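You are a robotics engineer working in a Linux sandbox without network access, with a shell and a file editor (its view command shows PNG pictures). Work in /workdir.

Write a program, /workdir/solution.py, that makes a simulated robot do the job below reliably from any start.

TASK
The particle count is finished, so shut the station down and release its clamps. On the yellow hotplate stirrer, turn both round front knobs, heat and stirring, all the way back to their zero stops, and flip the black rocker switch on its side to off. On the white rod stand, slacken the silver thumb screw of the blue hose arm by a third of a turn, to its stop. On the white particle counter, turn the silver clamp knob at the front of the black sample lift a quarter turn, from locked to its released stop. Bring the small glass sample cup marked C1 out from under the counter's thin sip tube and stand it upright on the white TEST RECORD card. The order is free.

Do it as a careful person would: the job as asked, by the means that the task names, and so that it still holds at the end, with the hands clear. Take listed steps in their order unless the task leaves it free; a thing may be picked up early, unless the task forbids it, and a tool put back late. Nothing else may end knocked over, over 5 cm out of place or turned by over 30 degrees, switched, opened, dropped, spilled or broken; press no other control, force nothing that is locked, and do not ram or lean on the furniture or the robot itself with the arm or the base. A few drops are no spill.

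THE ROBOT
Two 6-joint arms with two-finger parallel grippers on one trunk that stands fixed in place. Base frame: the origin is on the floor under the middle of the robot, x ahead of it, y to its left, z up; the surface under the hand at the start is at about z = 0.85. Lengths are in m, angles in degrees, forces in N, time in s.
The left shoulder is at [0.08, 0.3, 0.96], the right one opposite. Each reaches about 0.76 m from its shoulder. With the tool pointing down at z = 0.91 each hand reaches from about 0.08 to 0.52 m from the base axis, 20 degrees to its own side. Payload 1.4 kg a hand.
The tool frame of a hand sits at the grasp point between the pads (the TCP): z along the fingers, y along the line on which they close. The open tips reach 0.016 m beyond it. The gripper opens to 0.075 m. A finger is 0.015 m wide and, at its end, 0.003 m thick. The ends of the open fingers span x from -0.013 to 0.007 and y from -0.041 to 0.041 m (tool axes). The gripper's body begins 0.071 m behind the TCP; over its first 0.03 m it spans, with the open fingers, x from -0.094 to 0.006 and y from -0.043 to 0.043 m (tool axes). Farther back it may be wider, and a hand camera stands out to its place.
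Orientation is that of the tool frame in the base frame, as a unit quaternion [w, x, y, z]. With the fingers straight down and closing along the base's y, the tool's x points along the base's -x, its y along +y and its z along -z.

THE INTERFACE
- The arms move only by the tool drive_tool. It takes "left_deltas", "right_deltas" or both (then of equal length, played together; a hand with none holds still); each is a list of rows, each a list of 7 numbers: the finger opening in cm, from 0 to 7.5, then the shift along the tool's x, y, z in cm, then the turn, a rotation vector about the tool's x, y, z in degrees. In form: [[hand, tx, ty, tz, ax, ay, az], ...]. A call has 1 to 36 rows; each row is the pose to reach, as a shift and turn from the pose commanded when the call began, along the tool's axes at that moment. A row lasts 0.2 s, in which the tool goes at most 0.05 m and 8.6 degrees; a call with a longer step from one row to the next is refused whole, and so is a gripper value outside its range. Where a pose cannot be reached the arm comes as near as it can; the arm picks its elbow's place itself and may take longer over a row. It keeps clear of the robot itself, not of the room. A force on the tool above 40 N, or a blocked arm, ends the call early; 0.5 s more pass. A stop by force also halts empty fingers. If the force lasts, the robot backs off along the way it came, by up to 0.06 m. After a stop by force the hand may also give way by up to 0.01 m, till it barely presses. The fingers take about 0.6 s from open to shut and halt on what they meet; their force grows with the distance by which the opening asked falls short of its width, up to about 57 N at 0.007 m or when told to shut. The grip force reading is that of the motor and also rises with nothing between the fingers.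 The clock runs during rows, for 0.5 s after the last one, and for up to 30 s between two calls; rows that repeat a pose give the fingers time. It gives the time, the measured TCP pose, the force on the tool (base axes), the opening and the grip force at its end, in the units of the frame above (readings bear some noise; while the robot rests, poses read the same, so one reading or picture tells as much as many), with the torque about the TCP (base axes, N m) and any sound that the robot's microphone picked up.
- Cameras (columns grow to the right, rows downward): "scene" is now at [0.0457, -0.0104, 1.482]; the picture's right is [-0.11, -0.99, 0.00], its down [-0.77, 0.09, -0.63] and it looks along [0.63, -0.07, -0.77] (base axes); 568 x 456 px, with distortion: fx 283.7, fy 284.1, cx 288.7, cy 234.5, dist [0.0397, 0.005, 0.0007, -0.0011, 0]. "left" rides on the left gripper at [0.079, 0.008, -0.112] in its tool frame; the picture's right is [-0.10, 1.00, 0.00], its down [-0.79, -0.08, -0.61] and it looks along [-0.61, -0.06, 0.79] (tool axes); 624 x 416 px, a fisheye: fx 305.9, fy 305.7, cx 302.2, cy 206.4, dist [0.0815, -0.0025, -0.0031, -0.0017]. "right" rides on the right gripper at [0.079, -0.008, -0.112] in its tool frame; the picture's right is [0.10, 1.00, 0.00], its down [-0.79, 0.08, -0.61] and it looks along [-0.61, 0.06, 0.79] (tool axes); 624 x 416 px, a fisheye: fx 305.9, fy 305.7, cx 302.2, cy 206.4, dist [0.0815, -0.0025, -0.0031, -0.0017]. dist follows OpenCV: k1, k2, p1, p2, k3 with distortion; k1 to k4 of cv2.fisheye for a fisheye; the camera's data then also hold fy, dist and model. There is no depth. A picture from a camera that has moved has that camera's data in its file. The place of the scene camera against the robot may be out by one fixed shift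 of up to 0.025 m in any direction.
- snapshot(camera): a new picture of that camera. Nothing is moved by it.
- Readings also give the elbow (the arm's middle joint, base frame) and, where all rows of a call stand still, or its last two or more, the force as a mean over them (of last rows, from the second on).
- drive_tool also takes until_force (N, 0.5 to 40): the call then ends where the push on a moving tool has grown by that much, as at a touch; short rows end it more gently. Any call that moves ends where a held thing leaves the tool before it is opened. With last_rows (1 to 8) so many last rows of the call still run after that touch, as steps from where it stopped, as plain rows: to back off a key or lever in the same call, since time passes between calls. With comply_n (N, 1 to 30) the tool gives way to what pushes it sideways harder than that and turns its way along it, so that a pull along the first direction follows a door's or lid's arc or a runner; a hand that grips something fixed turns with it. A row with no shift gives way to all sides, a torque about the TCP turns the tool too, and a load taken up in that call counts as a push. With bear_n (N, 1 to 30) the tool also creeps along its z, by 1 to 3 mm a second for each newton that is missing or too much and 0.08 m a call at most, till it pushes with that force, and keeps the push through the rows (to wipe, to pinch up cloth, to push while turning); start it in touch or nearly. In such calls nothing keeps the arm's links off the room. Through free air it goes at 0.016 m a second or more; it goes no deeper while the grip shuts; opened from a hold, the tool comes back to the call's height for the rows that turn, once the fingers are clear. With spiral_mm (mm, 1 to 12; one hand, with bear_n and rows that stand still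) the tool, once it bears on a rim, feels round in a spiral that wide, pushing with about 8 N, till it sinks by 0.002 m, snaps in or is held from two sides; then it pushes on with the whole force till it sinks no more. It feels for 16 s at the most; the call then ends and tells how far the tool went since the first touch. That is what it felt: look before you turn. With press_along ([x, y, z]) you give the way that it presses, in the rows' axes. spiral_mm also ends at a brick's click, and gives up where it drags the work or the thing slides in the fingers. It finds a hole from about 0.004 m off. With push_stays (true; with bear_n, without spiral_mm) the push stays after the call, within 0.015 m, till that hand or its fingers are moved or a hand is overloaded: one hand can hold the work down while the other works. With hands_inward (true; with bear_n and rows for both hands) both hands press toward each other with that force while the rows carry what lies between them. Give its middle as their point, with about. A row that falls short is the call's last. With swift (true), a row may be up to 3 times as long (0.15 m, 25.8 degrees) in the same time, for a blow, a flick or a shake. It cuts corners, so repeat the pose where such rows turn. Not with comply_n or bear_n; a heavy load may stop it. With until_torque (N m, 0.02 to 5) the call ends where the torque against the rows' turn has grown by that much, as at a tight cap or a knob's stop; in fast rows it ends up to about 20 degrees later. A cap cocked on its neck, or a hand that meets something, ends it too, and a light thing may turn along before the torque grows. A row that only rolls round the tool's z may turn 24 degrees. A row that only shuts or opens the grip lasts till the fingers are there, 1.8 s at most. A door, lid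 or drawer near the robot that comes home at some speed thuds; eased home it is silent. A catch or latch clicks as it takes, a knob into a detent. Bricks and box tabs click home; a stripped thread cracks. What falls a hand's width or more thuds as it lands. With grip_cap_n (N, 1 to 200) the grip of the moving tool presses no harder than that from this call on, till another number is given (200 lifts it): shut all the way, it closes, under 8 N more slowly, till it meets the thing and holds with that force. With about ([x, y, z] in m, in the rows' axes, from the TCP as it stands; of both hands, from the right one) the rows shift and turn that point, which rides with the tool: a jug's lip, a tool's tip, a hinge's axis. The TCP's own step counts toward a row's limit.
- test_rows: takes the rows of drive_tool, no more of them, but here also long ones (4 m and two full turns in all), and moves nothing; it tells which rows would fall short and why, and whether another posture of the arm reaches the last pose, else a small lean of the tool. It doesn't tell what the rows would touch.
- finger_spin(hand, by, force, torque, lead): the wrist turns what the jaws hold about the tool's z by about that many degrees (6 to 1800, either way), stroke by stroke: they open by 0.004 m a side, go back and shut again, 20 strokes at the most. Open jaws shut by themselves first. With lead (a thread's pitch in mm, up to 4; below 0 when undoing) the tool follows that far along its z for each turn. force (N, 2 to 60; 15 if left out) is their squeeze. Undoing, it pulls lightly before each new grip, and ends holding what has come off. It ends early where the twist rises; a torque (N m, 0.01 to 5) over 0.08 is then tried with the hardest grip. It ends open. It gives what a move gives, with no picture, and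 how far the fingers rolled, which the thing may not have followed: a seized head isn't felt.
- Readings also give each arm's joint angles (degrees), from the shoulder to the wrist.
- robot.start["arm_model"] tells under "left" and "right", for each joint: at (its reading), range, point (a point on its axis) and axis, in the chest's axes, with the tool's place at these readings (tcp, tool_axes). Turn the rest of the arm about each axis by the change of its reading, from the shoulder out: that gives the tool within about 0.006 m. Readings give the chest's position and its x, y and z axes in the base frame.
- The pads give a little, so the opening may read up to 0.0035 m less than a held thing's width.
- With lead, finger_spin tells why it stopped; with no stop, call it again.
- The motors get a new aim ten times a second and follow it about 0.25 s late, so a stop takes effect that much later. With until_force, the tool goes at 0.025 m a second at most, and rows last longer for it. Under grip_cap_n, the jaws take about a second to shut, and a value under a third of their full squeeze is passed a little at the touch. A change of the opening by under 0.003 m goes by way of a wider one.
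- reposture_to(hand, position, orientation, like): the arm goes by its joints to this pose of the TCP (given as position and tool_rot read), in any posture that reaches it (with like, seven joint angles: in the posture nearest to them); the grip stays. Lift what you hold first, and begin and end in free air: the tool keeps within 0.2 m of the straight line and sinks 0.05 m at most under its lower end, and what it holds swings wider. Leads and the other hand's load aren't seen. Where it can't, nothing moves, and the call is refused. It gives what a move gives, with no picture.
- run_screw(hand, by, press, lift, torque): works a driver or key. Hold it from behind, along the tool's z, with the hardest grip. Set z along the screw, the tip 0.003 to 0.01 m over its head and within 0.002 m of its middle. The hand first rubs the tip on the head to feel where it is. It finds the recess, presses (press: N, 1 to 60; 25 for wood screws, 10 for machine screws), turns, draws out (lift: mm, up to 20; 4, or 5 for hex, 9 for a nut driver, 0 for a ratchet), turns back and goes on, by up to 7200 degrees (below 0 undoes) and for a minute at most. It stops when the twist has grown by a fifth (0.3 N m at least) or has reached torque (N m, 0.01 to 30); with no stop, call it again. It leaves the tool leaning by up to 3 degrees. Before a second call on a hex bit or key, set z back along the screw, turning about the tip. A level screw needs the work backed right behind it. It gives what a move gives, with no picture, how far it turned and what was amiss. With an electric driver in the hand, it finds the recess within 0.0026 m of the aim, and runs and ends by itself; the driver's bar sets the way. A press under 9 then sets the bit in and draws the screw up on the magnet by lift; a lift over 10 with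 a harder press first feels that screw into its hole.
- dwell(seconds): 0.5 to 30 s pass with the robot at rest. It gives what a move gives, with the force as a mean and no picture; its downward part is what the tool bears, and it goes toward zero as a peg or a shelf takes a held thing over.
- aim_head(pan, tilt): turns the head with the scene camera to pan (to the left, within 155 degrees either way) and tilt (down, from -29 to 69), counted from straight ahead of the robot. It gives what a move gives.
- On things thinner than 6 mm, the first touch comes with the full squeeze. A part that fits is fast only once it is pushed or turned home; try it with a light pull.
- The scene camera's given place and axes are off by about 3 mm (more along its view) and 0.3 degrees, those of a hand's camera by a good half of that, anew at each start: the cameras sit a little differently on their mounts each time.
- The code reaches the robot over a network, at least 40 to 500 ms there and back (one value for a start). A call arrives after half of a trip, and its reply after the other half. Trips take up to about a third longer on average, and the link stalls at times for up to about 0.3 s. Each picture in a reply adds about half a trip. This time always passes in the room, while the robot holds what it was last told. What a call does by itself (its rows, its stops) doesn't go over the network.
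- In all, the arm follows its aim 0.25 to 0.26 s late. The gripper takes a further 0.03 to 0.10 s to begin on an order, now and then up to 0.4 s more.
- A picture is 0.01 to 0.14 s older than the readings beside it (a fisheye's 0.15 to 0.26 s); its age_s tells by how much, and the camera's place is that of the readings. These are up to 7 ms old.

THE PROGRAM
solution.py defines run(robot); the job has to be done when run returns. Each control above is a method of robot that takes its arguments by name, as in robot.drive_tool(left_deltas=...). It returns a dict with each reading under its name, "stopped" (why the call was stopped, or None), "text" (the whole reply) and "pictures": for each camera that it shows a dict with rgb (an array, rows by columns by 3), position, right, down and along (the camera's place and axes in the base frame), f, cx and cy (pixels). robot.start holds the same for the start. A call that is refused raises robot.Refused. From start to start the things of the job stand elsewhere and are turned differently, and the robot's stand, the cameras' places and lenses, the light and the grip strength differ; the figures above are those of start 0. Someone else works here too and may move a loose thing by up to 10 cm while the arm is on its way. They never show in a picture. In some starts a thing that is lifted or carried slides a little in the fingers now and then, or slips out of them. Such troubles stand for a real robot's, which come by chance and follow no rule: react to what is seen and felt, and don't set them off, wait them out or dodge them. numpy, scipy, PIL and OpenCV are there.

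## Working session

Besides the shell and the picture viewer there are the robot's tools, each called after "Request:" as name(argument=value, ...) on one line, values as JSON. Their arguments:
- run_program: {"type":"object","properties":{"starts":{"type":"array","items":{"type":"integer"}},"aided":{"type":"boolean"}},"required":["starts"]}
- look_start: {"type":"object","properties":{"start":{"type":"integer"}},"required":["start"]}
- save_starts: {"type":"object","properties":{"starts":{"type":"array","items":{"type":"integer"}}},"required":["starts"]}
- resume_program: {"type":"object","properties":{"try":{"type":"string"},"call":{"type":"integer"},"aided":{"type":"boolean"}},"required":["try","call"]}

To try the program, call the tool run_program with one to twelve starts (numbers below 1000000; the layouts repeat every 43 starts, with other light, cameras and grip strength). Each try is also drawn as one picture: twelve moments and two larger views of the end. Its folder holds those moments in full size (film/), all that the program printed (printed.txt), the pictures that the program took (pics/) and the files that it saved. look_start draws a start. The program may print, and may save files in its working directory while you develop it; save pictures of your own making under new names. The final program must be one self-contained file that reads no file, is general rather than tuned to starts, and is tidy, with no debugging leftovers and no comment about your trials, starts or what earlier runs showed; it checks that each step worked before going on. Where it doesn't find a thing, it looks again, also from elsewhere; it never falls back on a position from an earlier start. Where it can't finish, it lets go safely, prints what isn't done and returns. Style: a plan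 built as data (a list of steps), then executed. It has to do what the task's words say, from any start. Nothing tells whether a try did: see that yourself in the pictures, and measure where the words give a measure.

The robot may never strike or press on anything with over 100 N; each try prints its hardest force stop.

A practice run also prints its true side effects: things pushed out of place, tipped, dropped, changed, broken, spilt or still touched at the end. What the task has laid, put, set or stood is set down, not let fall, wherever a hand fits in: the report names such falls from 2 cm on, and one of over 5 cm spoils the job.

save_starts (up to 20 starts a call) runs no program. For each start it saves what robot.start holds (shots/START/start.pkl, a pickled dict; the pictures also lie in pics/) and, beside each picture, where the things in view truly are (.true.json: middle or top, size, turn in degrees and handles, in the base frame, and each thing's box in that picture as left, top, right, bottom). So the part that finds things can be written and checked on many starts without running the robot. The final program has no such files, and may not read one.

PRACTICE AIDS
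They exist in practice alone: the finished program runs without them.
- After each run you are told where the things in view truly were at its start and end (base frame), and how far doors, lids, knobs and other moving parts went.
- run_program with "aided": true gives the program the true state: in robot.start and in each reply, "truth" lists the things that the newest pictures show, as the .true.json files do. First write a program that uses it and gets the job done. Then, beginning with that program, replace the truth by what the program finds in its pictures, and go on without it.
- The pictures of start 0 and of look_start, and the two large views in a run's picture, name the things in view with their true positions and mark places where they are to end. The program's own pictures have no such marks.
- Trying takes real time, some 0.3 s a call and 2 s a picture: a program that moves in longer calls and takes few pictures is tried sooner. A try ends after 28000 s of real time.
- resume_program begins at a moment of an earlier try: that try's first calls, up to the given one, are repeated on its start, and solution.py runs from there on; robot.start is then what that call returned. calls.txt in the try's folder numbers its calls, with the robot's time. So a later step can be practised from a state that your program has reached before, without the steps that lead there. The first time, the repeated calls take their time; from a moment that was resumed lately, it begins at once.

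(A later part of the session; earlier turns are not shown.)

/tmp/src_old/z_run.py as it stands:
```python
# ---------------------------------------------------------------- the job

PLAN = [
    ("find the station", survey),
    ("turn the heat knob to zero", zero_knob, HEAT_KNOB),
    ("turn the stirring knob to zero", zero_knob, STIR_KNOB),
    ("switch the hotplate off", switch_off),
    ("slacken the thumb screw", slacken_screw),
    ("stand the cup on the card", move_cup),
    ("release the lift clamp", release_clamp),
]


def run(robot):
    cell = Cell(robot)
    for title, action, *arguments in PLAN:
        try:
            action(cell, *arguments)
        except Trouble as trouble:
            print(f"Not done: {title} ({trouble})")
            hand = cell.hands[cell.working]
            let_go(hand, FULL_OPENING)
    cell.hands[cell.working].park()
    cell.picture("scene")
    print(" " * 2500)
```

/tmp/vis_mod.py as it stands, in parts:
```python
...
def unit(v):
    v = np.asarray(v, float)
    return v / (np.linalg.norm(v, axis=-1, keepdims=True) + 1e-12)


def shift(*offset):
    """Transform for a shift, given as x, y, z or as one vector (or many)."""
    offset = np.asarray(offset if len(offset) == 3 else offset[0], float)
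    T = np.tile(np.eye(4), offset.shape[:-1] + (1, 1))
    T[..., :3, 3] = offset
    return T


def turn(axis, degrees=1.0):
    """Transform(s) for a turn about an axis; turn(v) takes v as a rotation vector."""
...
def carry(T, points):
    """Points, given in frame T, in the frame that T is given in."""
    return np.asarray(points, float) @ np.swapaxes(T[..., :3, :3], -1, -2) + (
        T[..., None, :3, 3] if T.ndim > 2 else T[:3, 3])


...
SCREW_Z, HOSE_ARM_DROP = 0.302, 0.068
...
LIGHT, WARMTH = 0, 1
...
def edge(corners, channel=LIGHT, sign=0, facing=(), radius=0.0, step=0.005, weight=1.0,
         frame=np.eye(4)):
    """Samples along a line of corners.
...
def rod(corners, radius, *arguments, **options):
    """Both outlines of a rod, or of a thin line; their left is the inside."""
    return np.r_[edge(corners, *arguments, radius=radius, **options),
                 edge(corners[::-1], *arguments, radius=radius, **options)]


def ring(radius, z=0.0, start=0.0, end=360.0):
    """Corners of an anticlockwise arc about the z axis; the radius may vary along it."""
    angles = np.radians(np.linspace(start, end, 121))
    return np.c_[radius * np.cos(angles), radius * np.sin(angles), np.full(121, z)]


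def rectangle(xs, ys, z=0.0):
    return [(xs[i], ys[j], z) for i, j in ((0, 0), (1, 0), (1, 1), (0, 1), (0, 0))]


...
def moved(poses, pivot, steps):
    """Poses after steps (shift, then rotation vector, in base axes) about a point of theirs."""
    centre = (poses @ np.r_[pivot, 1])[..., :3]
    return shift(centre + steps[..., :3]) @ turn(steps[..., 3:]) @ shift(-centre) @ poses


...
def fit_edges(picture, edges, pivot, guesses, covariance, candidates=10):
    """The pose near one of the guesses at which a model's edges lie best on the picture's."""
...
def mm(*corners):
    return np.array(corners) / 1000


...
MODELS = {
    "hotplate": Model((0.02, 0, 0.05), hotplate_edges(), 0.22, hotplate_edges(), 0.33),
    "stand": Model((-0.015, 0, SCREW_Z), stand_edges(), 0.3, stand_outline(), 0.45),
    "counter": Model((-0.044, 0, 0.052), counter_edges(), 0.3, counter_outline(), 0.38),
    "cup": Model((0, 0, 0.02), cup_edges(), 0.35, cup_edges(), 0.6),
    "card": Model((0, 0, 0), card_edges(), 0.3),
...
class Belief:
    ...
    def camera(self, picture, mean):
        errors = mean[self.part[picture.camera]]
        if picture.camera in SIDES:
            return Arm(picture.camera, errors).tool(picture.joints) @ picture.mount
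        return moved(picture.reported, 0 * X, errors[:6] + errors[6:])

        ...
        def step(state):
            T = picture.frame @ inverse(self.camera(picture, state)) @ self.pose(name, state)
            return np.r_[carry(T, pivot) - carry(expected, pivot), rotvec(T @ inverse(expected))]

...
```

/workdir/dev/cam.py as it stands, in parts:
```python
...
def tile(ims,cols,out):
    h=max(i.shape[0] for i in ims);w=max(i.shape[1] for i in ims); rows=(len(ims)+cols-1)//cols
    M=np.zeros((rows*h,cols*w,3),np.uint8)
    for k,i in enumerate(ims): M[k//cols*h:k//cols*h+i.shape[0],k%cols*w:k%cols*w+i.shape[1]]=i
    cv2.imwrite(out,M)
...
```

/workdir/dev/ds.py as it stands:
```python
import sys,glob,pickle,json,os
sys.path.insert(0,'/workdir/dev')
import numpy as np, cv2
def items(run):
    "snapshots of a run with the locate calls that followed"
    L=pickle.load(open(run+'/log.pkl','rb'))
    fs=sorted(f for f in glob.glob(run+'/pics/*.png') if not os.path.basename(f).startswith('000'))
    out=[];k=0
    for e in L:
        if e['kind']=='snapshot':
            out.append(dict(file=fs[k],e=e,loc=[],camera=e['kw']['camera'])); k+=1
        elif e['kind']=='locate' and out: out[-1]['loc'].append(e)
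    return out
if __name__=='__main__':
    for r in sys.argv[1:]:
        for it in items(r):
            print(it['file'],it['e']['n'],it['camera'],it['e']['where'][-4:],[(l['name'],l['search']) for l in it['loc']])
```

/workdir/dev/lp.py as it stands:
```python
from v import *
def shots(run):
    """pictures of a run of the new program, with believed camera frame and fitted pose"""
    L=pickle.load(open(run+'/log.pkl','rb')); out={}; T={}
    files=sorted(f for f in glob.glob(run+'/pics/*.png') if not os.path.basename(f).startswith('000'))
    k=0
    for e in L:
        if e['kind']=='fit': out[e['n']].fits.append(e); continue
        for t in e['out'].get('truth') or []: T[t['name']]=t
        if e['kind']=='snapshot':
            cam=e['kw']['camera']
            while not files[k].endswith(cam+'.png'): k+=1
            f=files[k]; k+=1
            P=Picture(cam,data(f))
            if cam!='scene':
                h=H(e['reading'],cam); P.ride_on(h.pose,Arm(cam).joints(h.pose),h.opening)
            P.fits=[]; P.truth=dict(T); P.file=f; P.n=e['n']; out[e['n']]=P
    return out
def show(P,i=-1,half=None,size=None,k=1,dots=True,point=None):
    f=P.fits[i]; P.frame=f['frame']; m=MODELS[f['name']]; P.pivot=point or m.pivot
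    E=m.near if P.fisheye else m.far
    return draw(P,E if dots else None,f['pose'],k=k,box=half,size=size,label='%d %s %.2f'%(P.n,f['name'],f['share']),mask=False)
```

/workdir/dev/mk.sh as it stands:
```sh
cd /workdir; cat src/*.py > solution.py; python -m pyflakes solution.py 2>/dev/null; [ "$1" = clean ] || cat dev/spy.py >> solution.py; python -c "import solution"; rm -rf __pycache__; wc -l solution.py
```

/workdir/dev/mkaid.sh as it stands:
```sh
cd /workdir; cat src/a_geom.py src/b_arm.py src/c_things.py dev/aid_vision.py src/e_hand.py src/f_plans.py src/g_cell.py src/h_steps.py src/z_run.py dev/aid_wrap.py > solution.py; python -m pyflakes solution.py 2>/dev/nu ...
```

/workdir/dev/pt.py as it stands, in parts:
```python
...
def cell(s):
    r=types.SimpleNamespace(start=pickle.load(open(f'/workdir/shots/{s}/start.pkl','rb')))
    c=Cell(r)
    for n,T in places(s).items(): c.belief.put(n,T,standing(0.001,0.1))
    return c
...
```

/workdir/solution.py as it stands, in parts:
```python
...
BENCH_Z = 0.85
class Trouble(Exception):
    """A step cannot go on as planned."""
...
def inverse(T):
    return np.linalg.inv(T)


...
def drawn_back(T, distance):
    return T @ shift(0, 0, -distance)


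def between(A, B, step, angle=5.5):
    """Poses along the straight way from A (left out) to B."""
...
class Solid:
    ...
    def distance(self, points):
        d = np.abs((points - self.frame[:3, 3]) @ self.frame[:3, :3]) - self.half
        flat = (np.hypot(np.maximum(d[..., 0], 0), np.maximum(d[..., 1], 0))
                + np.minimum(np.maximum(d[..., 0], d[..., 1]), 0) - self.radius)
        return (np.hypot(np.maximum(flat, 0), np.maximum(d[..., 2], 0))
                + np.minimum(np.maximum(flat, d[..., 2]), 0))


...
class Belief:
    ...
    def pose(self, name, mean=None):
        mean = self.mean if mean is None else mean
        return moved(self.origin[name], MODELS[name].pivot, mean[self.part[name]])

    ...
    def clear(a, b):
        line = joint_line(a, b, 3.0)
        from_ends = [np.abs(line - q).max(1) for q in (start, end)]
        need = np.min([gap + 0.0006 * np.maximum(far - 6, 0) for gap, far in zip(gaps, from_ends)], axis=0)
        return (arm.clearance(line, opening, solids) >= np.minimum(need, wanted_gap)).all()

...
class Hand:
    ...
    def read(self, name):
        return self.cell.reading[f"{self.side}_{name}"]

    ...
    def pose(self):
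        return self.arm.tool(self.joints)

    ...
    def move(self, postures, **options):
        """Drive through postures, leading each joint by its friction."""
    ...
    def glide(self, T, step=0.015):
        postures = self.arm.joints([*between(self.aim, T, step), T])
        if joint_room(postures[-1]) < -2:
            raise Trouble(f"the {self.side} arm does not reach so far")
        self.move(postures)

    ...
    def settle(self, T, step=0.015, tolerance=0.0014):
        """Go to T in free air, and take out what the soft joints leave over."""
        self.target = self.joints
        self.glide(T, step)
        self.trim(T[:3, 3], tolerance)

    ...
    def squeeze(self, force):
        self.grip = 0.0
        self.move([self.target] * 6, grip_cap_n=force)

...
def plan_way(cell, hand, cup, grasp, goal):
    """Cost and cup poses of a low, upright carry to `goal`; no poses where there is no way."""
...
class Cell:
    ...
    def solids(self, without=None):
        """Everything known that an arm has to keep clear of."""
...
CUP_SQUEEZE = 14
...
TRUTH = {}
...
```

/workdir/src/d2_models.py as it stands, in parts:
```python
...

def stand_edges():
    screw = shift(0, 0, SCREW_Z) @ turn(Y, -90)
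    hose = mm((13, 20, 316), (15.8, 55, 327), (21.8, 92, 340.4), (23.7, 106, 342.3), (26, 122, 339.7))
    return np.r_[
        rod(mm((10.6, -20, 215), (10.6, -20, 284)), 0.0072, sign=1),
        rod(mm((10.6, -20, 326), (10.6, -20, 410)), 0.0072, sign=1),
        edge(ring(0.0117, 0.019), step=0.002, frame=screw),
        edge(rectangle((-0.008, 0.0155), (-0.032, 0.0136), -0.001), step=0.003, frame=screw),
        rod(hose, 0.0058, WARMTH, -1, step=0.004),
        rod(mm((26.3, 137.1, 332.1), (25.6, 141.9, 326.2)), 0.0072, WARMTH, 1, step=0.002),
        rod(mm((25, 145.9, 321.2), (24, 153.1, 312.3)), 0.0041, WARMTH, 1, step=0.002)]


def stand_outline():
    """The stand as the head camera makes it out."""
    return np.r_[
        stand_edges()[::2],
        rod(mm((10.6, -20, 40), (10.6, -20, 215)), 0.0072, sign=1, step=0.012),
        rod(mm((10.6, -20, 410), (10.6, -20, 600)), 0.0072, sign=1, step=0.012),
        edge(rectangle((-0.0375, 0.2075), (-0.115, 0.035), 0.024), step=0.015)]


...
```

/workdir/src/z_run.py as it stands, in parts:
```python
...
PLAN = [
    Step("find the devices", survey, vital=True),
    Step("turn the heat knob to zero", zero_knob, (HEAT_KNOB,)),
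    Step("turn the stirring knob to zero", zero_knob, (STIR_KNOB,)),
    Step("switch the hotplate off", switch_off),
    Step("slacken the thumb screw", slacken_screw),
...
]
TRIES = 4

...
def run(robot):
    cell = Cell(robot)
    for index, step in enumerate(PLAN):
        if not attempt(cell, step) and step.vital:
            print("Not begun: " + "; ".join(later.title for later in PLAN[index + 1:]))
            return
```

```bash
cd /workdir && cat dev/v.py | head -70; cd dev && cat > t11.py <<'E'
from lp import *
S=shots('../runs/031_start1001') if os.path.exists('../runs') else shots('runs/031_start1001')
E
cd ..; sed -n 1,200p dev/mont.py | head -30
```

```text
import sys,os,time,types,json,pickle,glob
sys.path.insert(0,'/workdir/dev')
src=''.join(open('/workdir/src/'+f).read() for f in sorted(os.listdir('/workdir/src')) if f[0] in 'abcd' and f.endswith('.py'))
open('/tmp/vis_mod.py','w').write(src); sys.path.insert(0,'/tmp')
from vis_mod import *
from ds import items
np.set_printoptions(precision=4,suppress=True,linewidth=190)
class H:
    def __init__(s,r,side):
        w,x,y,z=r[side+'_tool_rot']; s.pose=shift(r[side+'_position'])@turn(Rotation.from_quat([x,y,z,w]).as_rotvec(degrees=True)); s.opening=r[side+'_opening']; s.side=side
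def data(f):
    p=json.load(open(f[:-4]+'.json')); p['rgb']=cv2.imread(f)[...,::-1].copy(); return p
def pic(it):
    h=H(it['e']['reading'],it['camera']) if it['camera']!='scene' else None
    P=Picture(it['camera'],data(it['file']))
    if h: P.ride_on(h.pose,Arm(h.side).joints(h.pose),h.opening)
    P.hand=h; P.file=it['file']; return P
def find(run,name):
    return [it for it in items('runs/'+run) if name in it['file']][0]
def draw(P,edges,pose,k=2,box=None,label='',gamma=0.8,mask=True,size=None):
    px,left,off,st,w=P.match(edges,pose,2.0) if edges is not None else (np.zeros((0,2)),)*5
    if box is None: box=(0,0,*P.size)
    elif isinstance(box,(int,float)):
        c=P.project(carry(pose,[P.pivot]))[0]; box=(int(c[0]-box),int(c[1]-box),int(c[0]+box),int(c[1]+box))
    u0,v0,u1,v1=box
    if size: k=size/(u1-u0)
    M=np.array([[k,0,-k*u0+(k-1)/2],[0,k,-k*v0+(k-1)/2]],float)
    im=(255*(P.rgb[...,::-1]/255.)**gamma).astype(np.uint8)
    if mask:
        b=cv2.morphologyEx(P.free,cv2.MORPH_GRADIENT,np.ones((2,2),np.uint8))>0; im[b]=(255,0,255)
    im=cv2.warpAffine(im,M,(int(round((u1-u0)*k)),int(round((v1-v0)*k))),flags=cv2.INTER_CUBIC)
    for p,o,s,ww in zip(px,off,st,w):
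        if ww>0:
            good=s*np.exp(-.5*o*o)>0.4
            cv2.circle(im,tuple(int(a) for a in np.round((M[:,:2]@p+M[:,2])*4)),5 if k>1.2 else 3,(0,200,0) if good else (0,0,255),-1,cv2.LINE_AA,2)
    cv2.putText(im,label,(3,12),0,0.42,(255,255,255),3); cv2.putText(im,label,(3,12),0,0.42,(200,0,0),1)
    return im
def tile(ims,cols,out='view/a.png'):
    h=max(i.shape[0] for i in ims);w=max(i.shape[1] for i in ims); rows=(len(ims)+cols-1)//cols
    M=np.zeros((rows*h,cols*w,3),np.uint8)
    for k,i in enumerate(ims): M[k//cols*h:k//cols*h+i.shape[0],k%cols*w:k%cols*w+i.shape[1]]=i
    cv2.imwrite(out,M)
def plan(P,T,xs,ys,px=0.00025,g=0.01,gamma=0.7):
    "orthographic picture of the plane z=0 of T: x to the right, y up"
    x,y=np.meshgrid(np.arange(xs[0],xs[1],px),np.arange(ys[1],ys[0],-px))
    uv=P.project(carry(T,np.stack([x,y,0*x],-1))).astype(np.float32)
    im=cv2.remap((255*(P.rgb[...,::-1]/255.)**gamma).astype(np.uint8),uv[...,0],uv[...,1],cv2.INTER_CUBIC)
    if g:
        for gx in np.arange(np.ceil(xs[0]/g),xs[1]/g)*g:
            i=int(round((gx-xs[0])/px)); cv2.putText(im,'%d'%round(gx*1000),(i-9,10),0,0.33,(0,0,255),1)
            for gy in np.arange(np.ceil(ys[0]/g),ys[1]/g)*g:
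                j=int(round((ys[1]-gy)/px)); cv2.drawMarker(im,(i,j),(255,0,0),cv2.MARKER_CROSS,4,1)
        for gy in np.arange(np.ceil(ys[0]/g),ys[1]/g)*g:
            j=int(round((ys[1]-gy)/px)); cv2.putText(im,'%d'%round(gy*1000),(0,j+4),0,0.33,(0,0,255),1)
    return im
import sys,cv2,numpy as np
def mont(files,out,cols=3,scale=1.0,crop=None):
    ims=[]
    for f in files:
        im=cv2.imread(f)
        if crop: im=im[crop[1]:crop[3],crop[0]:crop[2]]
        im=cv2.resize(im,None,fx=scale,fy=scale,interpolation=cv2.INTER_CUBIC)
        cv2.putText(im,f[-32:],(3,12),0,0.4,(0,0,255),1)
        ims.append(im)
    h=max(i.shape[0] for i in ims);w=max(i.shape[1] for i in ims)
    rows=(len(ims)+cols-1)//cols
    M=np.zeros((rows*h,cols*w,3),np.uint8)
    for k,i in enumerate(ims):
        M[k//cols*h:k//cols*h+i.shape[0],k%cols*w:k%cols*w+i.shape[1]]=i
    cv2.imwrite(out,M)
if __name__=='__main__':
    a=sys.argv
    crop=None
    if ',' in a[4]: crop=[int(x) for x in a[4].split(',')]; files=a[5:]
    else: files=a[4:]
    mont(files,a[1],int(a[2]),float(a[3]),crop)
```

```bash
cd /workdir && cat > dev/t11.py <<'E'
from lp import *
S=shots('runs/031_start1001'); ims=[]
for n,i in ((83,0),(83,1),(86,0),(92,0),(126,0),(133,0)):
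    ims.append(show(S[n],i,half=170,size=420))
tile(ims,3)
E
python dev/t11.py
```

```text
(no output)
```

View /workdir/view/a.png

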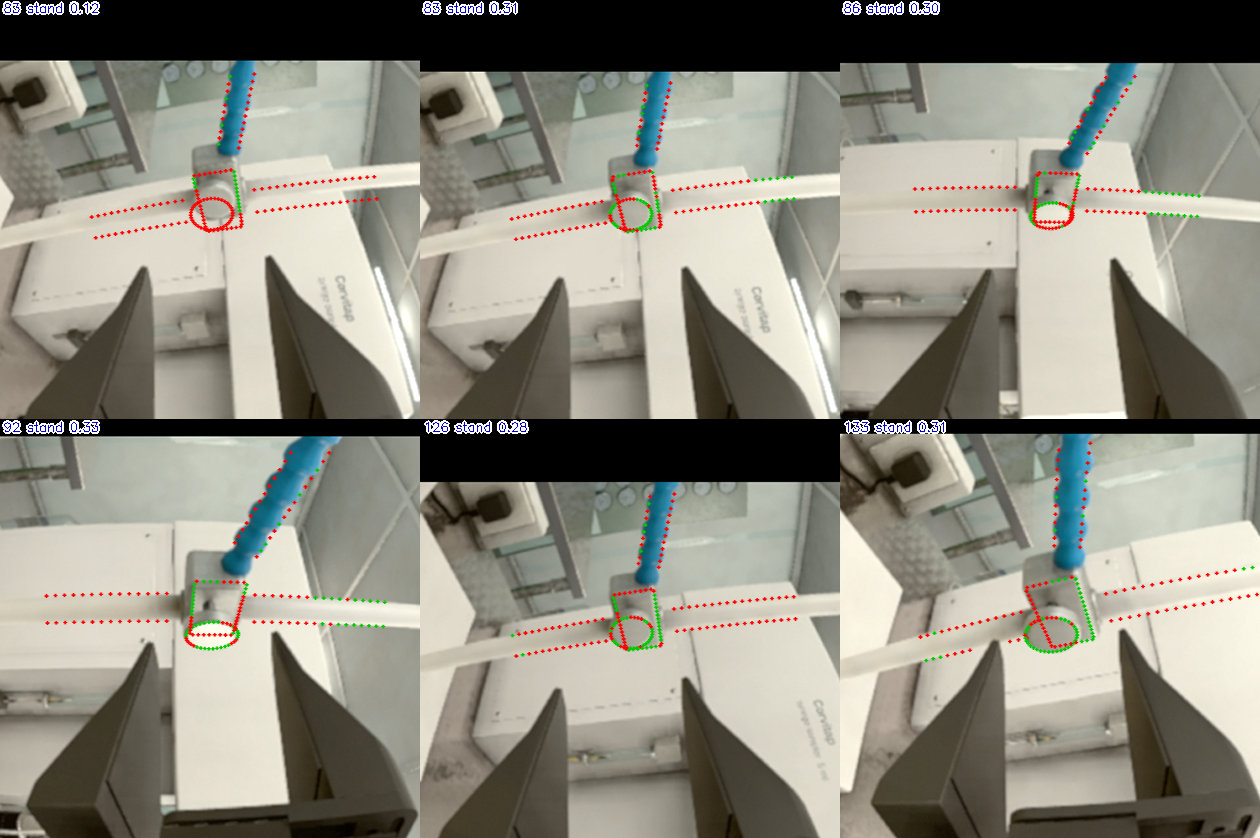

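```bash
cd /workdir && cat > dev/t12.py <<'E'
from lp import *
import vis_mod as V
from multiprocessing import Pool
def edges(sign,hose_r=0.0058,hw=1.0):
    screw = shift(0, 0, SCREW_Z) @ turn(Y, -90)
    hose = mm((13, 20, 316), (15.8, 55, 327), (21.8, 92, 340.4), (23.7, 106, 342.3), (26, 122, 339.7))
    return np.r_[
        rod(mm((10.6, -20, 215), (10.6, -20, 284)), 0.0072, sign=sign),
        rod(mm((10.6, -20, 326), (10.6, -20, 410)), 0.0072, sign=sign),
        edge(ring(0.0117, 0.019), step=0.002, frame=screw),
        edge(rectangle((-0.008, 0.0155), (-0.032, 0.0136), -0.001), step=0.003, frame=screw),
        rod(hose, hose_r, WARMTH, -1, step=0.004,weight=hw),
        rod(mm((26.3, 137.1, 332.1), (25.6, 141.9, 326.2)), 0.0072, WARMTH, 1, step=0.002),
        rod(mm((25, 145.9, 321.2), (24, 153.1, 312.3)), 0.0041, WARMTH, 1, step=0.002)]
VAR=[edges(1),edges(0)]
def job(run):
    out=[]; rng=np.random.default_rng(0)
    for n,P in shots(run).items():
        fs=[f for f in P.fits if f['name']=='stand']
        if not fs or P.camera=='scene': continue
        f=max(fs,key=lambda f:f['share']); P.frame=f['frame']; piv=MODELS['stand'].pivot
        cov=np.diag(np.r_[[0.003]*3,[0.7]*3]**2); row=[]
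        offs=[unit(rng.normal(size=3))*rng.uniform(0.02,0.04) for _ in range(3)]
        for E in VAR:
            g=fit_edges(P,E,piv,f['pose'],cov); bad=0
            for o in offs:
                b=fit_edges(P,E,piv,shift(o)@f['pose'],cov)
                d=np.linalg.norm(carry(moved(b.guess,piv,b.step),piv)-carry(f['pose'],piv))
                if d>0.008: bad=max(bad,b.share)
            row+=[g.share,1000*np.linalg.norm(g.step[:3]),bad]
        out.append((run[-9:],n,P.camera[0],row))
    return out
if __name__=='__main__':
    R=sum(Pool(os.cpu_count()).map(job,sorted(glob.glob('runs/03[01]_*'))),[])
    A=np.array([r[3] for r in R]); print(len(A))
    for k in range(len(VAR)):
        print('var',k,'good pct 0,5,25,50',np.percentile(A[:,3*k],[0,5,25,50]),'shift max',A[:,3*k+1].max(),'bad pct 50,90,98,100',np.percentile(A[:,3*k+2],[50,90,98,100]))
    for r in R:
        if r[3][0]<0.36: print(r[:3],np.round(r[3],2))
E
nproc; time OMP_NUM_THREADS=1 OPENBLAS_NUM_THREADS=1 python dev/t12.py
```

```text
2
125
var 0 good pct 0,5,25,50 [0.2842 0.3113 0.4562 0.51  ] shift max 2.8646947863049017 bad pct 50,90,98,100 [0.2395 0.3146 0.3584 0.3969]
var 1 good pct 0,5,25,50 [0.3475 0.4061 0.4736 0.5265] shift max 2.8615213382421536 bad pct 50,90,98,100 [0.2527 0.3209 0.3613 0.3971]
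('_start311', 109, 'l') [0.32 0.01 0.17 0.46 0.25 0.25]
('_start311', 112, 'l') [0.3  0.13 0.18 0.42 0.6  0.26]
('start1001', 83, 'l') [0.31 0.17 0.13 0.38 0.27 0.19]
('start1001', 86, 'l') [0.3  0.18 0.15 0.37 0.28 0.22]
('start1001', 89, 'l') [0.3  0.44 0.15 0.37 0.38 0.2 ]
('start1001', 92, 'l') [0.33 0.27 0.16 0.41 0.72 0.2 ]
('start1001', 126, 'l') [0.28 0.11 0.25 0.35 0.23 0.26]
('start1001', 129, 'l') [0.31 0.21 0.1  0.37 0.25 0.15]
('start1001', 133, 'l') [0.31 0.44 0.13 0.35 0.66 0.16]
('start1009', 102, 'l') [0.34 0.07 0.13 0.43 0.48 0.21]
('start1010', 158, 'l') [0.35 0.77 0.2  0.42 0.46 0.19]
real	2m47.275s
user	4m30.480s
sys	0m23.005s
```

```bash
cd /workdir && python - <<'E'
p='src/d2_models.py'; s=open(p).read()
s=s.replace('''def stand_edges():
''','''def stand_edges(rod_sign=0):
''').replace('''rod(mm((10.6, -20, 215), (10.6, -20, 284)), 0.0072, sign=1),
        rod(mm((10.6, -20, 326), (10.6, -20, 410)), 0.0072, sign=1),''','''rod(mm((10.6, -20, 215), (10.6, -20, 284)), 0.0072, sign=rod_sign),
        rod(mm((10.6, -20, 326), (10.6, -20, 410)), 0.0072, sign=rod_sign),''').replace("stand_edges()[::2],","stand_edges(rod_sign=1)[::2],")
open(p,'w').write(s)
p='src/z_run.py'; s=open(p).read()
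s=s.replace("TRIES = 4","TRIES = 6"); open(p,'w').write(s)
E
cat > dev/x6.py <<'E'

# ---- fault injection (development only)
PLAN[:] = [PLAN[0], PLAN[5], PLAN[7], PLAN[8]]
KINDS = __KINDS__
STATE = {}
def _kind(cell):
    if 'rng' not in STATE:
        STATE['rng'] = np.random.default_rng(int(cell.robot.start['pictures']['scene']['rgb'].sum()))
        STATE['kind'] = STATE['rng'].choice(KINDS); print('RES FAULT', STATE['kind'])
    return STATE['kind']
def _off():
    a = STATE['rng'].uniform(0, 2 * np.pi); d = STATE['rng'].uniform(0.06, 0.1) * np.array([np.cos(a), np.sin(a), 0]); print('RES FAULT offset', np.round(d, 3)); return d
_cc, _hc, _fc = carry_cup, haul_cup, find_card
def carry_cup(cell, hand, grasp, goal):
    kind = _kind(cell)
    if kind in ('slip', 'edge') and not STATE.get('done') and goal[2] < BENCH_Z + 0.01:
        STATE['done'] = True
        _, way = plan_way(cell, hand, hand.pose @ inverse(grasp), grasp, goal)
        hand.settle(way[0] @ grasp, step=0.012, tolerance=0.002)
        if kind == 'edge':
            C = cell.pose('counter'); out = carry(inverse(C), way[0][:3, 3])[0] + 0.049 + STATE['rng'].uniform(0.002, 0.02)
            hand.settle(shift(-out * C[:3, 0]) @ way[0] @ grasp, step=0.012, tolerance=0.002)
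        else:
            hand.settle(way[1] @ grasp, step=0.012, tolerance=0.002)
            line = between(way[1], way[2], 0.01); hand.settle(line[STATE['rng'].integers(len(line))] @ grasp, step=0.012, tolerance=0.002)
        hand.grip = 0.075; hand.move([hand.target] * 5); hand.glide(drawn_back(hand.aim, 0.06)); hand.squeeze(CUP_SQUEEZE)
        print('RES FAULT dropped', TRUTH.get('sample cup'))
        raise Trouble('the cup has left the fingers')
    return _cc(cell, hand, grasp, goal)
def find_card(cell):
    _fc(cell)
    if _kind(cell) == 'card' and not STATE.get('done'):
        STATE['done'] = True
        for _ in range(30):
            d = _off(); p = cell.pose('card')[:3, 3] + d + 0.015 * Z
            if min(s.distance(p) for s in cell.solids()[1:]) > 0.06: break
        cell.belief.origin['card'] = shift(d) @ cell.belief.origin['card']
_run2 = run
def run(robot):
    STATE.clear(); _run2(robot)
E
sh dev/mk.sh; sed "s/__KINDS__/['slip','edge','card']/" dev/x6.py >> solution.py; python -c "import solution"; rm -rf __pycache__
```

```text
1914 solution.py
```

Request:
run_program(starts=[344,345,346,347,349,352], aided=true)

```text
start 344: the program ran to its end; ended at 109 s after 57 calls; force stops 0; side effects: none; picture: runs/032_start344/film.png
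truly, at the start (base frame, m): heat knob middle [0.548, 0.191, 0.901], turned to 120.0 degrees (shut 0.0, open 270.0); stirring knob middle [0.551, 0.107, 0.901], turned to 135.0 degrees (shut 0.0, open 270.0); arm thumb screw middle [0.655, -0.008, 1.152], turned to 0.0 degrees (shut 0.0, open 120.0); sample cup middle [0.573, -0.287, 0.892], turned -170.0 degrees; test record card middle [0.43, -0.197, 0.851], turned 148.0 degrees; sample lift middle [0.584, -0.352, 0.884], slid to -0.0 (shut 0.0, open 0.035); control key middle [0.513, -0.542, 0.873], slid to -0.0 (shut 0.0, open 0.003); shift key middle [0.533, -0.549, 0.874], slid to -0.0 (shut 0.0, open 0.003); caps lock key middle [0.551, -0.541, 0.876], slid to -0.0 (shut 0.0, open 0.003); function key middle [0.516, -0.563, 0.873], slid to -0.0 (shut 0.0, open 0.003); tab key middle [0.57, -0.537, 0.878], slid to -0.0 (shut 0.0, open 0.003); grave key middle [0.588, -0.53, 0.88], slid to -0.0 (shut 0.0, open 0.003); system key middle [0.518, -0.582, 0.873], slid to -0.0 (shut 0.0, open 0.003); escape key middle [0.605, -0.527, 0.882], slid to -0.0 (shut 0.0, open 0.003); letter a key middle [0.554, -0.567, 0.876], slid to -0.0 (shut 0.0, open 0.003); letter z key middle [0.537, -0.579, 0.874], slid to -0.0 (shut 0.0, open 0.003)
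truly, at the end (base frame, m): heat knob middle [0.548, 0.191, 0.901], turned to 120.0 degrees (shut 0.0, open 270.0); stirring knob middle [0.551, 0.107, 0.901], turned to 135.0 degrees (shut 0.0, open 270.0); arm thumb screw middle [0.655, -0.008, 1.152], turned to 0.0 degrees (shut 0.0, open 120.0); lift clamp knob middle [0.543, -0.394, 0.902], turned to -0.0 degrees (shut 0.0, open 90.0); sample cup middle [0.426, -0.194, 0.87], turned -170.0 degrees; test record card middle [0.432, -0.196, 0.851], turned 148.0 degrees; control key middle [0.513, -0.542, 0.873], slid to -0.0 (shut 0.0, open 0.003); function key middle [0.516, -0.563, 0.873], slid to -0.0 (shut 0.0, open 0.003); shift key middle [0.533, -0.549, 0.874], slid to -0.0 (shut 0.0, open 0.003); system key middle [0.518, -0.582, 0.873], slid to -0.0 (shut 0.0, open 0.003); sample lift middle [0.584, -0.352, 0.884], slid to -0.0 (shut 0.0, open 0.035); caps lock key middle [0.551, -0.541, 0.876], slid to -0.0 (shut 0.0, open 0.003); alt key middle [0.521, -0.6, 0.873], slid to -0.0 (shut 0.0, open 0.003); letter z key middle [0.537, -0.579, 0.874], slid to -0.0 (shut 0.0, open 0.003); tab key middle [0.57, -0.537, 0.878], slid to -0.0 (shut 0.0, open 0.003); letter a key middle [0.554, -0.567, 0.876], slid to -0.0 (shut 0.0, open 0.003)
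truly, parts that move: heat knob turns from 0 (shut) to 270 (open) degrees: 120 at the start, 120 to 120 on the way, 120 at the end; stirring knob turns from 0 (shut) to 270 (open) degrees: 135 at the start, 135 to 135 on the way, 135 at the end; arm thumb screw turns from 0 (shut) to 120 (open) degrees: 0 at the start, 0 to 0 on the way, 0 at the end; sample lift slides from 0 (shut) to 35 (open) mm: -0 at the start, -0 to -0 on the way, -0 at the end; control key slides from 0 (shut) to 3 (open) mm: -0 at the start, -0 to -0 on the way, -0 at the end; shift key slides from 0 (shut) to 3 (open) mm: -0 at the start, -0 to -0 on the way, -0 at the end; caps lock key slides from 0 (shut) to 3 (open) mm: -0 at the start, -0 to -0 on the way, -0 at the end; function key slides from 0 (shut) to 3 (open) mm: -0 at the start, -0 to -0 on the way, -0 at the end

start 345: the program ran to its end; ended at 123 s after 62 calls; force stops 0; side effects: none; picture: runs/032_start345/film.png
truly, at the start (base frame, m): heat knob middle [0.558, -0.499, 0.901], turned to 120.0 degrees (shut 0.0, open 270.0); stirring knob middle [0.501, -0.561, 0.901], turned to 135.0 degrees (shut 0.0, open 270.0); stirrer power switch middle [0.697, -0.54, 0.902], turned to 13.0 degrees (shut -13.0, open 13.0); arm thumb screw middle [0.493, -0.717, 1.152], turned to 0.0 degrees (shut 0.0, open 120.0); lift clamp knob middle [0.141, -0.91, 0.902], turned to 0.0 degrees (shut 0.0, open 90.0); sample cup middle [0.209, -0.864, 0.892], turned -146.0 degrees; test record card middle [0.216, -0.66, 0.851], turned -62.0 degrees; sample lift middle [0.199, -0.909, 0.884], slid to -0.0 (shut 0.0, open 0.035); tube stand middle [0.535, -0.815, 1.21], turned -135.0 degrees; control key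 middle [0.015, -0.993, 0.873], slid to -0.0 (shut 0.0, open 0.003); shift key middle [0.024, -1.012, 0.874], slid to -0.0 (shut 0.0, open 0.003); caps lock key middle [0.042, -1.02, 0.876], slid to -0.0 (shut 0.0, open 0.003); tab key middle [0.059, -1.03, 0.878], slid to -0.0 (shut 0.0, open 0.003); tote lid middle [0.332, -0.863, 0.539], turned -135.0 degrees
truly, at the end (base frame, m): heat knob middle [0.558, -0.499, 0.901], turned to 120.0 degrees (shut 0.0, open 270.0); stirring knob middle [0.501, -0.561, 0.901], turned to 135.0 degrees (shut 0.0, open 270.0); stirrer power switch middle [0.697, -0.54, 0.902], turned to 13.0 degrees (shut -13.0, open 13.0); arm thumb screw middle [0.493, -0.717, 1.152], turned to 0.0 degrees (shut 0.0, open 120.0); lift clamp knob middle [0.141, -0.91, 0.902], turned to -0.0 degrees (shut 0.0, open 90.0); sample cup middle [0.217, -0.664, 0.87], turned -147.0 degrees; test record card middle [0.217, -0.663, 0.851], turned -62.0 degrees; blue hose arm middle [0.538, -0.715, 1.165], turned to 0.0 degrees (shut 0.0, open 110.0)
truly, parts that move: heat knob turns from 0 (shut) to 270 (open) degrees: 120 at the start, 120 to 120 on the way, 120 at the end; stirring knob turns from 0 (shut) to 270 (open) degrees: 135 at the start, 135 to 135 on the way, 135 at the end; stirrer power switch turns from -13 (shut) to 13 (open) degrees: 13 at the start, 13 to 13 on the way, 13 at the end; arm thumb screw turns from 0 (shut) to 120 (open) degrees: 0 at the start, 0 to 0 on the way, 0 at the end; lift clamp knob turns from 0 (shut) to 90 (open) degrees: 0 at the start, 0 to 0 on the way, -0 at the end; sample lift slides from 0 (shut) to 35 (open) mm: -0 at the start, -0 to -0 on the way, -0 at the end; control key slides from 0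 (shut) to 3 (open) mm: -0 at the start, -0 to -0 on the way, -0 at the end; shift key slides from 0 (shut) to 3 (open) mm: -0 at the start, -0 to -0 on the way, -0 at the end

start 346: the program ran to its end; ended at 160 s after 77 calls; force stops 0; side effects: none; picture: runs/032_start346/film.png
truly, at the start (base frame, m): heat knob middle [0.498, -0.009, 0.901], turned to 120.0 degrees (shut 0.0, open 270.0); stirring knob middle [0.501, -0.093, 0.901], turned to 135.0 degrees (shut 0.0, open 270.0); stirrer power switch middle [0.625, 0.061, 0.902], turned to 13.0 degrees (shut -13.0, open 13.0); arm thumb screw middle [0.605, -0.208, 1.152], turned to 0.0 degrees (shut 0.0, open 120.0); lift clamp knob middle [0.493, -0.594, 0.902], turned to 0.0 degrees (shut 0.0, open 90.0); sample cup middle [0.533, -0.477, 0.892], turned 95.0 degrees; test record card middle [0.365, -0.247, 0.851], turned 150.0 degrees; sample lift middle [0.534, -0.552, 0.884], slid to -0.0 (shut 0.0, open 0.035); tube stand middle [0.705, -0.248, 1.21], turned -90.0 degrees; hotplate stirrer middle [0.649, -0.044, 0.9], turned -87.0 degrees; blue hose arm middle [0.636, -0.175, 1.165], turned to 0.0 degrees (shut 0.0, open 110.0); big beaker middle [0.676, -0.034, 1.03], turned -38.0 degrees; tote lid middle [0.595, -0.425, 0.539], turned -90.0 degrees
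truly, at the end (base frame, m): heat knob middle [0.498, -0.009, 0.901], turned to 120.0 degrees (shut 0.0, open 270.0); stirring knob middle [0.501, -0.093, 0.901], turned to 135.0 degrees (shut 0.0, open 270.0); stirrer power switch middle [0.625, 0.061, 0.902], turned to 13.0 degrees (shut -13.0, open 13.0); arm thumb screw middle [0.605, -0.208, 1.152], turned to 0.0 degrees (shut 0.0, open 120.0); lift clamp knob middle [0.493, -0.594, 0.902], turned to -0.0 degrees (shut 0.0, open 90.0); sample cup middle [0.365, -0.248, 0.87], turned 110.0 degrees; test record card middle [0.368, -0.246, 0.851], turned 150.0 degrees; sample lift middle [0.534, -0.552, 0.884], slid to -0.0 (shut 0.0, open 0.035)
truly, parts that move: heat knob turns from 0 (shut) to 270 (open) degrees: 120 at the start, 120 to 120 on the way, 120 at the end; stirring knob turns from 0 (shut) to 270 (open) degrees: 135 at the start, 135 to 135 on the way, 135 at the end; stirrer power switch turns from -13 (shut) to 13 (open) degrees: 13 at the start, 13 to 13 on the way, 13 at the end; arm thumb screw turns from 0 (shut) to 120 (open) degrees: 0 at the start, 0 to 0 on the way, 0 at the end; lift clamp knob turns from 0 (shut) to 90 (open) degrees: 0 at the start, 0 to 0 on the way, -0 at the end; sample lift slides from 0 (shut) to 35 (open) mm: -0 at the start, -0 to -0 on the way, -0 at the end; blue hose arm turns from 0 (shut) to 110 (open) degrees: 0 at the start, 0 to 0 on the way, 0 at the end; control key slides from 0 (shut) to 3 (open) mm: -0 at the start, -0 to -0 on the way, -0 at the end

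start 347: the program ran to its end; ended at 128 s after 79 calls; force stops 0; side effects: none; picture: runs/032_start347/film.png
truly, at the start (base frame, m): heat knob middle [0.598, 0.141, 0.901], turned to 120.0 degrees (shut 0.0, open 270.0); stirring knob middle [0.601, 0.057, 0.901], turned to 135.0 degrees (shut 0.0, open 270.0); arm thumb screw middle [0.705, -0.058, 1.152], turned to 0.0 degrees (shut 0.0, open 120.0); lift clamp knob middle [0.593, -0.444, 0.902], turned to 0.0 degrees (shut 0.0, open 90.0); sample cup middle [0.64, -0.331, 0.892], turned 44.0 degrees; test record card middle [0.538, -0.183, 0.851], turned 145.0 degrees; sample lift middle [0.634, -0.402, 0.884], slid to -0.0 (shut 0.0, open 0.035); control key middle [0.563, -0.592, 0.873], slid to -0.0 (shut 0.0, open 0.003); shift key middle [0.583, -0.599, 0.874], slid to -0.0 (shut 0.0, open 0.003); function key middle [0.566, -0.613, 0.873], slid to -0.0 (shut 0.0, open 0.003); caps lock key middle [0.601, -0.591, 0.876], slid to -0.0 (shut 0.0, open 0.003); tab key middle [0.62, -0.587, 0.878], slid to -0.0 (shut 0.0, open 0.003); grave key middle [0.638, -0.58, 0.88], slid to -0.0 (shut 0.0, open 0.003); system key middle [0.568, -0.632, 0.873], slid to -0.0 (shut 0.0, open 0.003); escape key middle [0.655, -0.577, 0.882], slid to -0.0 (shut 0.0, open 0.003); letter a key middle [0.604, -0.617, 0.876], slid to -0.0 (shut 0.0, open 0.003)
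truly, at the end (base frame, m): heat knob middle [0.598, 0.141, 0.901], turned to 120.0 degrees (shut 0.0, open 270.0); stirring knob middle [0.601, 0.057, 0.901], turned to 135.0 degrees (shut 0.0, open 270.0); arm thumb screw middle [0.705, -0.058, 1.152], turned to 0.0 degrees (shut 0.0, open 120.0); lift clamp knob middle [0.593, -0.444, 0.902], turned to -0.0 degrees (shut 0.0, open 90.0); sample cup middle [0.536, -0.186, 0.87], turned 29.0 degrees; test record card middle [0.54, -0.182, 0.851], turned 145.0 degrees; control key middle [0.563, -0.592, 0.873], slid to -0.0 (shut 0.0, open 0.003); sample lift middle [0.634, -0.402, 0.884], slid to -0.0 (shut 0.0, open 0.035); function key middle [0.566, -0.613, 0.873], slid to -0.0 (shut 0.0, open 0.003); shift key middle [0.583, -0.599, 0.874], slid to -0.0 (shut 0.0, open 0.003); system key middle [0.568, -0.632, 0.873], slid to -0.0 (shut 0.0, open 0.003); caps lock key middle [0.601, -0.591, 0.876], slid to -0.0 (shut 0.0, open 0.003)
truly, parts that move: heat knob turns from 0 (shut) to 270 (open) degrees: 120 at the start, 120 to 120 on the way, 120 at the end; stirring knob turns from 0 (shut) to 270 (open) degrees: 135 at the start, 135 to 135 on the way, 135 at the end; arm thumb screw turns from 0 (shut) to 120 (open) degrees: 0 at the start, 0 to 0 on the way, 0 at the end; lift clamp knob turns from 0 (shut) to 90 (open) degrees: 0 at the start, 0 to 0 on the way, -0 at the end; sample lift slides from 0 (shut) to 35 (open) mm: -0 at the start, -0 to -0 on the way, -0 at the end; control key slides from 0 (shut) to 3 (open) mm: -0 at the start, -0 to -0 on the way, -0 at the end; shift key slides from 0 (shut) to 3 (open) mm: -0 at the start, -0 to -0 on the way, -0 at the end; function key slides from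 0 (shut) to 3 (open) mm: -0 at the start, -0 to -0 on the way, -0 at the end

start 349: the program ran to its end; ended at 127 s after 84 calls; force stops 0; side effects: none; picture: runs/032_start349/film.png
truly, at the start (base frame, m): heat knob middle [0.648, 0.241, 0.901], turned to 120.0 degrees (shut 0.0, open 270.0); stirring knob middle [0.651, 0.157, 0.901], turned to 135.0 degrees (shut 0.0, open 270.0); arm thumb screw middle [0.755, 0.042, 1.152], turned to 0.0 degrees (shut 0.0, open 120.0); lift clamp knob middle [0.643, -0.344, 0.902], turned to 0.0 degrees (shut 0.0, open 90.0); sample cup middle [0.662, -0.251, 0.892], turned -137.0 degrees; test record card middle [0.567, -0.137, 0.851], turned -174.0 degrees; sample lift middle [0.684, -0.302, 0.884], slid to -0.0 (shut 0.0, open 0.035); control key middle [0.613, -0.492, 0.873], slid to -0.0 (shut 0.0, open 0.003); function key middle [0.616, -0.513, 0.873], slid to -0.0 (shut 0.0, open 0.003); shift key middle [0.633, -0.499, 0.874], slid to -0.0 (shut 0.0, open 0.003); caps lock key middle [0.651, -0.491, 0.876], slid to -0.0 (shut 0.0, open 0.003); system key middle [0.618, -0.532, 0.873], slid to -0.0 (shut 0.0, open 0.003); tab key middle [0.67, -0.487, 0.878], slid to -0.0 (shut 0.0, open 0.003); letter z key middle [0.637, -0.529, 0.874], slid to -0.0 (shut 0.0, open 0.003); alt key middle [0.621, -0.55, 0.873], slid to -0.0 (shut 0.0, open 0.003); letter a key middle [0.654, -0.517, 0.876], slid to -0.0 (shut 0.0, open 0.003)
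truly, at the end (base frame, m): heat knob middle [0.648, 0.241, 0.901], turned to 120.0 degrees (shut 0.0, open 270.0); stirring knob middle [0.651, 0.157, 0.901], turned to 135.0 degrees (shut 0.0, open 270.0); arm thumb screw middle [0.755, 0.042, 1.152], turned to 0.0 degrees (shut 0.0, open 120.0); lift clamp knob middle [0.643, -0.344, 0.902], turned to -0.0 degrees (shut 0.0, open 90.0); sample cup middle [0.568, -0.135, 0.87], turned -126.0 degrees; test record card middle [0.569, -0.136, 0.851], turned -174.0 degrees; control key middle [0.613, -0.492, 0.873], slid to -0.0 (shut 0.0, open 0.003); function key middle [0.616, -0.513, 0.873], slid to -0.0 (shut 0.0, open 0.003); system key middle [0.618, -0.532, 0.873], slid to -0.0 (shut 0.0, open 0.003); shift key middle [0.633, -0.499, 0.874], slid to -0.0 (shut 0.0, open 0.003); alt key middle [0.621, -0.55, 0.873], slid to -0.0 (shut 0.0, open 0.003); letter z key middle [0.637, -0.529, 0.874], slid to -0.0 (shut 0.0, open 0.003)
truly, parts that move: heat knob turns from 0 (shut) to 270 (open) degrees: 120 at the start, 120 to 120 on the way, 120 at the end; stirring knob turns from 0 (shut) to 270 (open) degrees: 135 at the start, 135 to 135 on the way, 135 at the end; arm thumb screw turns from 0 (shut) to 120 (open) degrees: 0 at the start, 0 to 0 on the way, 0 at the end; lift clamp knob turns from 0 (shut) to 90 (open) degrees: 0 at the start, 0 to 0 on the way, -0 at the end; sample lift slides from 0 (shut) to 35 (open) mm: -0 at the start, -0 to -0 on the way, -0 at the end; control key slides from 0 (shut) to 3 (open) mm: -0 at the start, -0 to -0 on the way, -0 at the end; function key slides from 0 (shut) to 3 (open) mm: -0 at the start, -0 to -0 on the way, -0 at the end; shift key slides from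 0 (shut) to 3 (open) mm: -0 at the start, -0 to -0 on the way, -0 at the end

start 352: the program ran to its end; ended at 112 s after 61 calls; force stops 0; side effects: none; picture: runs/032_start352/film.png
truly, at the start (base frame, m): heat knob middle [0.548, -0.159, 0.901], turned to 120.0 degrees (shut 0.0, open 270.0); stirring knob middle [0.551, -0.243, 0.901], turned to 135.0 degrees (shut 0.0, open 270.0); stirrer power switch middle [0.675, -0.089, 0.902], turned to 13.0 degrees (shut -13.0, open 13.0); arm thumb screw middle [0.655, -0.358, 1.152], turned to 0.0 degrees (shut 0.0, open 120.0); lift clamp knob middle [0.543, -0.744, 0.902], turned to 0.0 degrees (shut 0.0, open 90.0); sample cup middle [0.59, -0.62, 0.892], turned 81.0 degrees; test record card middle [0.392, -0.496, 0.851], turned -87.0 degrees; hotplate stirrer middle [0.699, -0.194, 0.9], turned -87.0 degrees; tube stand middle [0.755, -0.398, 1.21], turned -90.0 degrees; big beaker middle [0.726, -0.184, 1.03], turned -38.0 degrees; blue hose arm middle [0.686, -0.325, 1.165], turned to 0.0 degrees (shut 0.0, open 110.0); sample lift middle [0.584, -0.702, 0.884], slid to -0.0 (shut 0.0, open 0.035)
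truly, at the end (base frame, m): heat knob middle [0.548, -0.159, 0.901], turned to 120.0 degrees (shut 0.0, open 270.0); stirring knob middle [0.551, -0.243, 0.901], turned to 135.0 degrees (shut 0.0, open 270.0); stirrer power switch middle [0.675, -0.089, 0.902], turned to 13.0 degrees (shut -13.0, open 13.0); arm thumb screw middle [0.655, -0.358, 1.152], turned to 0.0 degrees (shut 0.0, open 120.0); lift clamp knob middle [0.543, -0.744, 0.902], turned to -0.0 degrees (shut 0.0, open 90.0); sample cup middle [0.396, -0.494, 0.87], turned 82.0 degrees; test record card middle [0.395, -0.497, 0.851], turned -88.0 degrees
truly, parts that move: heat knob turns from 0 (shut) to 270 (open) degrees: 120 at the start, 120 to 120 on the way, 120 at the end; stirring knob turns from 0 (shut) to 270 (open) degrees: 135 at the start, 135 to 135 on the way, 135 at the end; stirrer power switch turns from -13 (shut) to 13 (open) degrees: 13 at the start, 13 to 13 on the way, 13 at the end; arm thumb screw turns from 0 (shut) to 120 (open) degrees: 0 at the start, 0 to 0 on the way, 0 at the end; lift clamp knob turns from 0 (shut) to 90 (open) degrees: 0 at the start, 0 to 0 on the way, -0 at the end; blue hose arm turns from 0 (shut) to 110 (open) degrees: 0 at the start, 0 to 0 on the way, 0 at the end; sample lift slides from 0 (shut) to 35 (open) mm: -0 at the start, -0 to -0 on the way, -0 at the end; control key slides from 0 (shut) to 3 (open) mm: -0 at the start, -0 to -0 on the way, -0 at the end
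```

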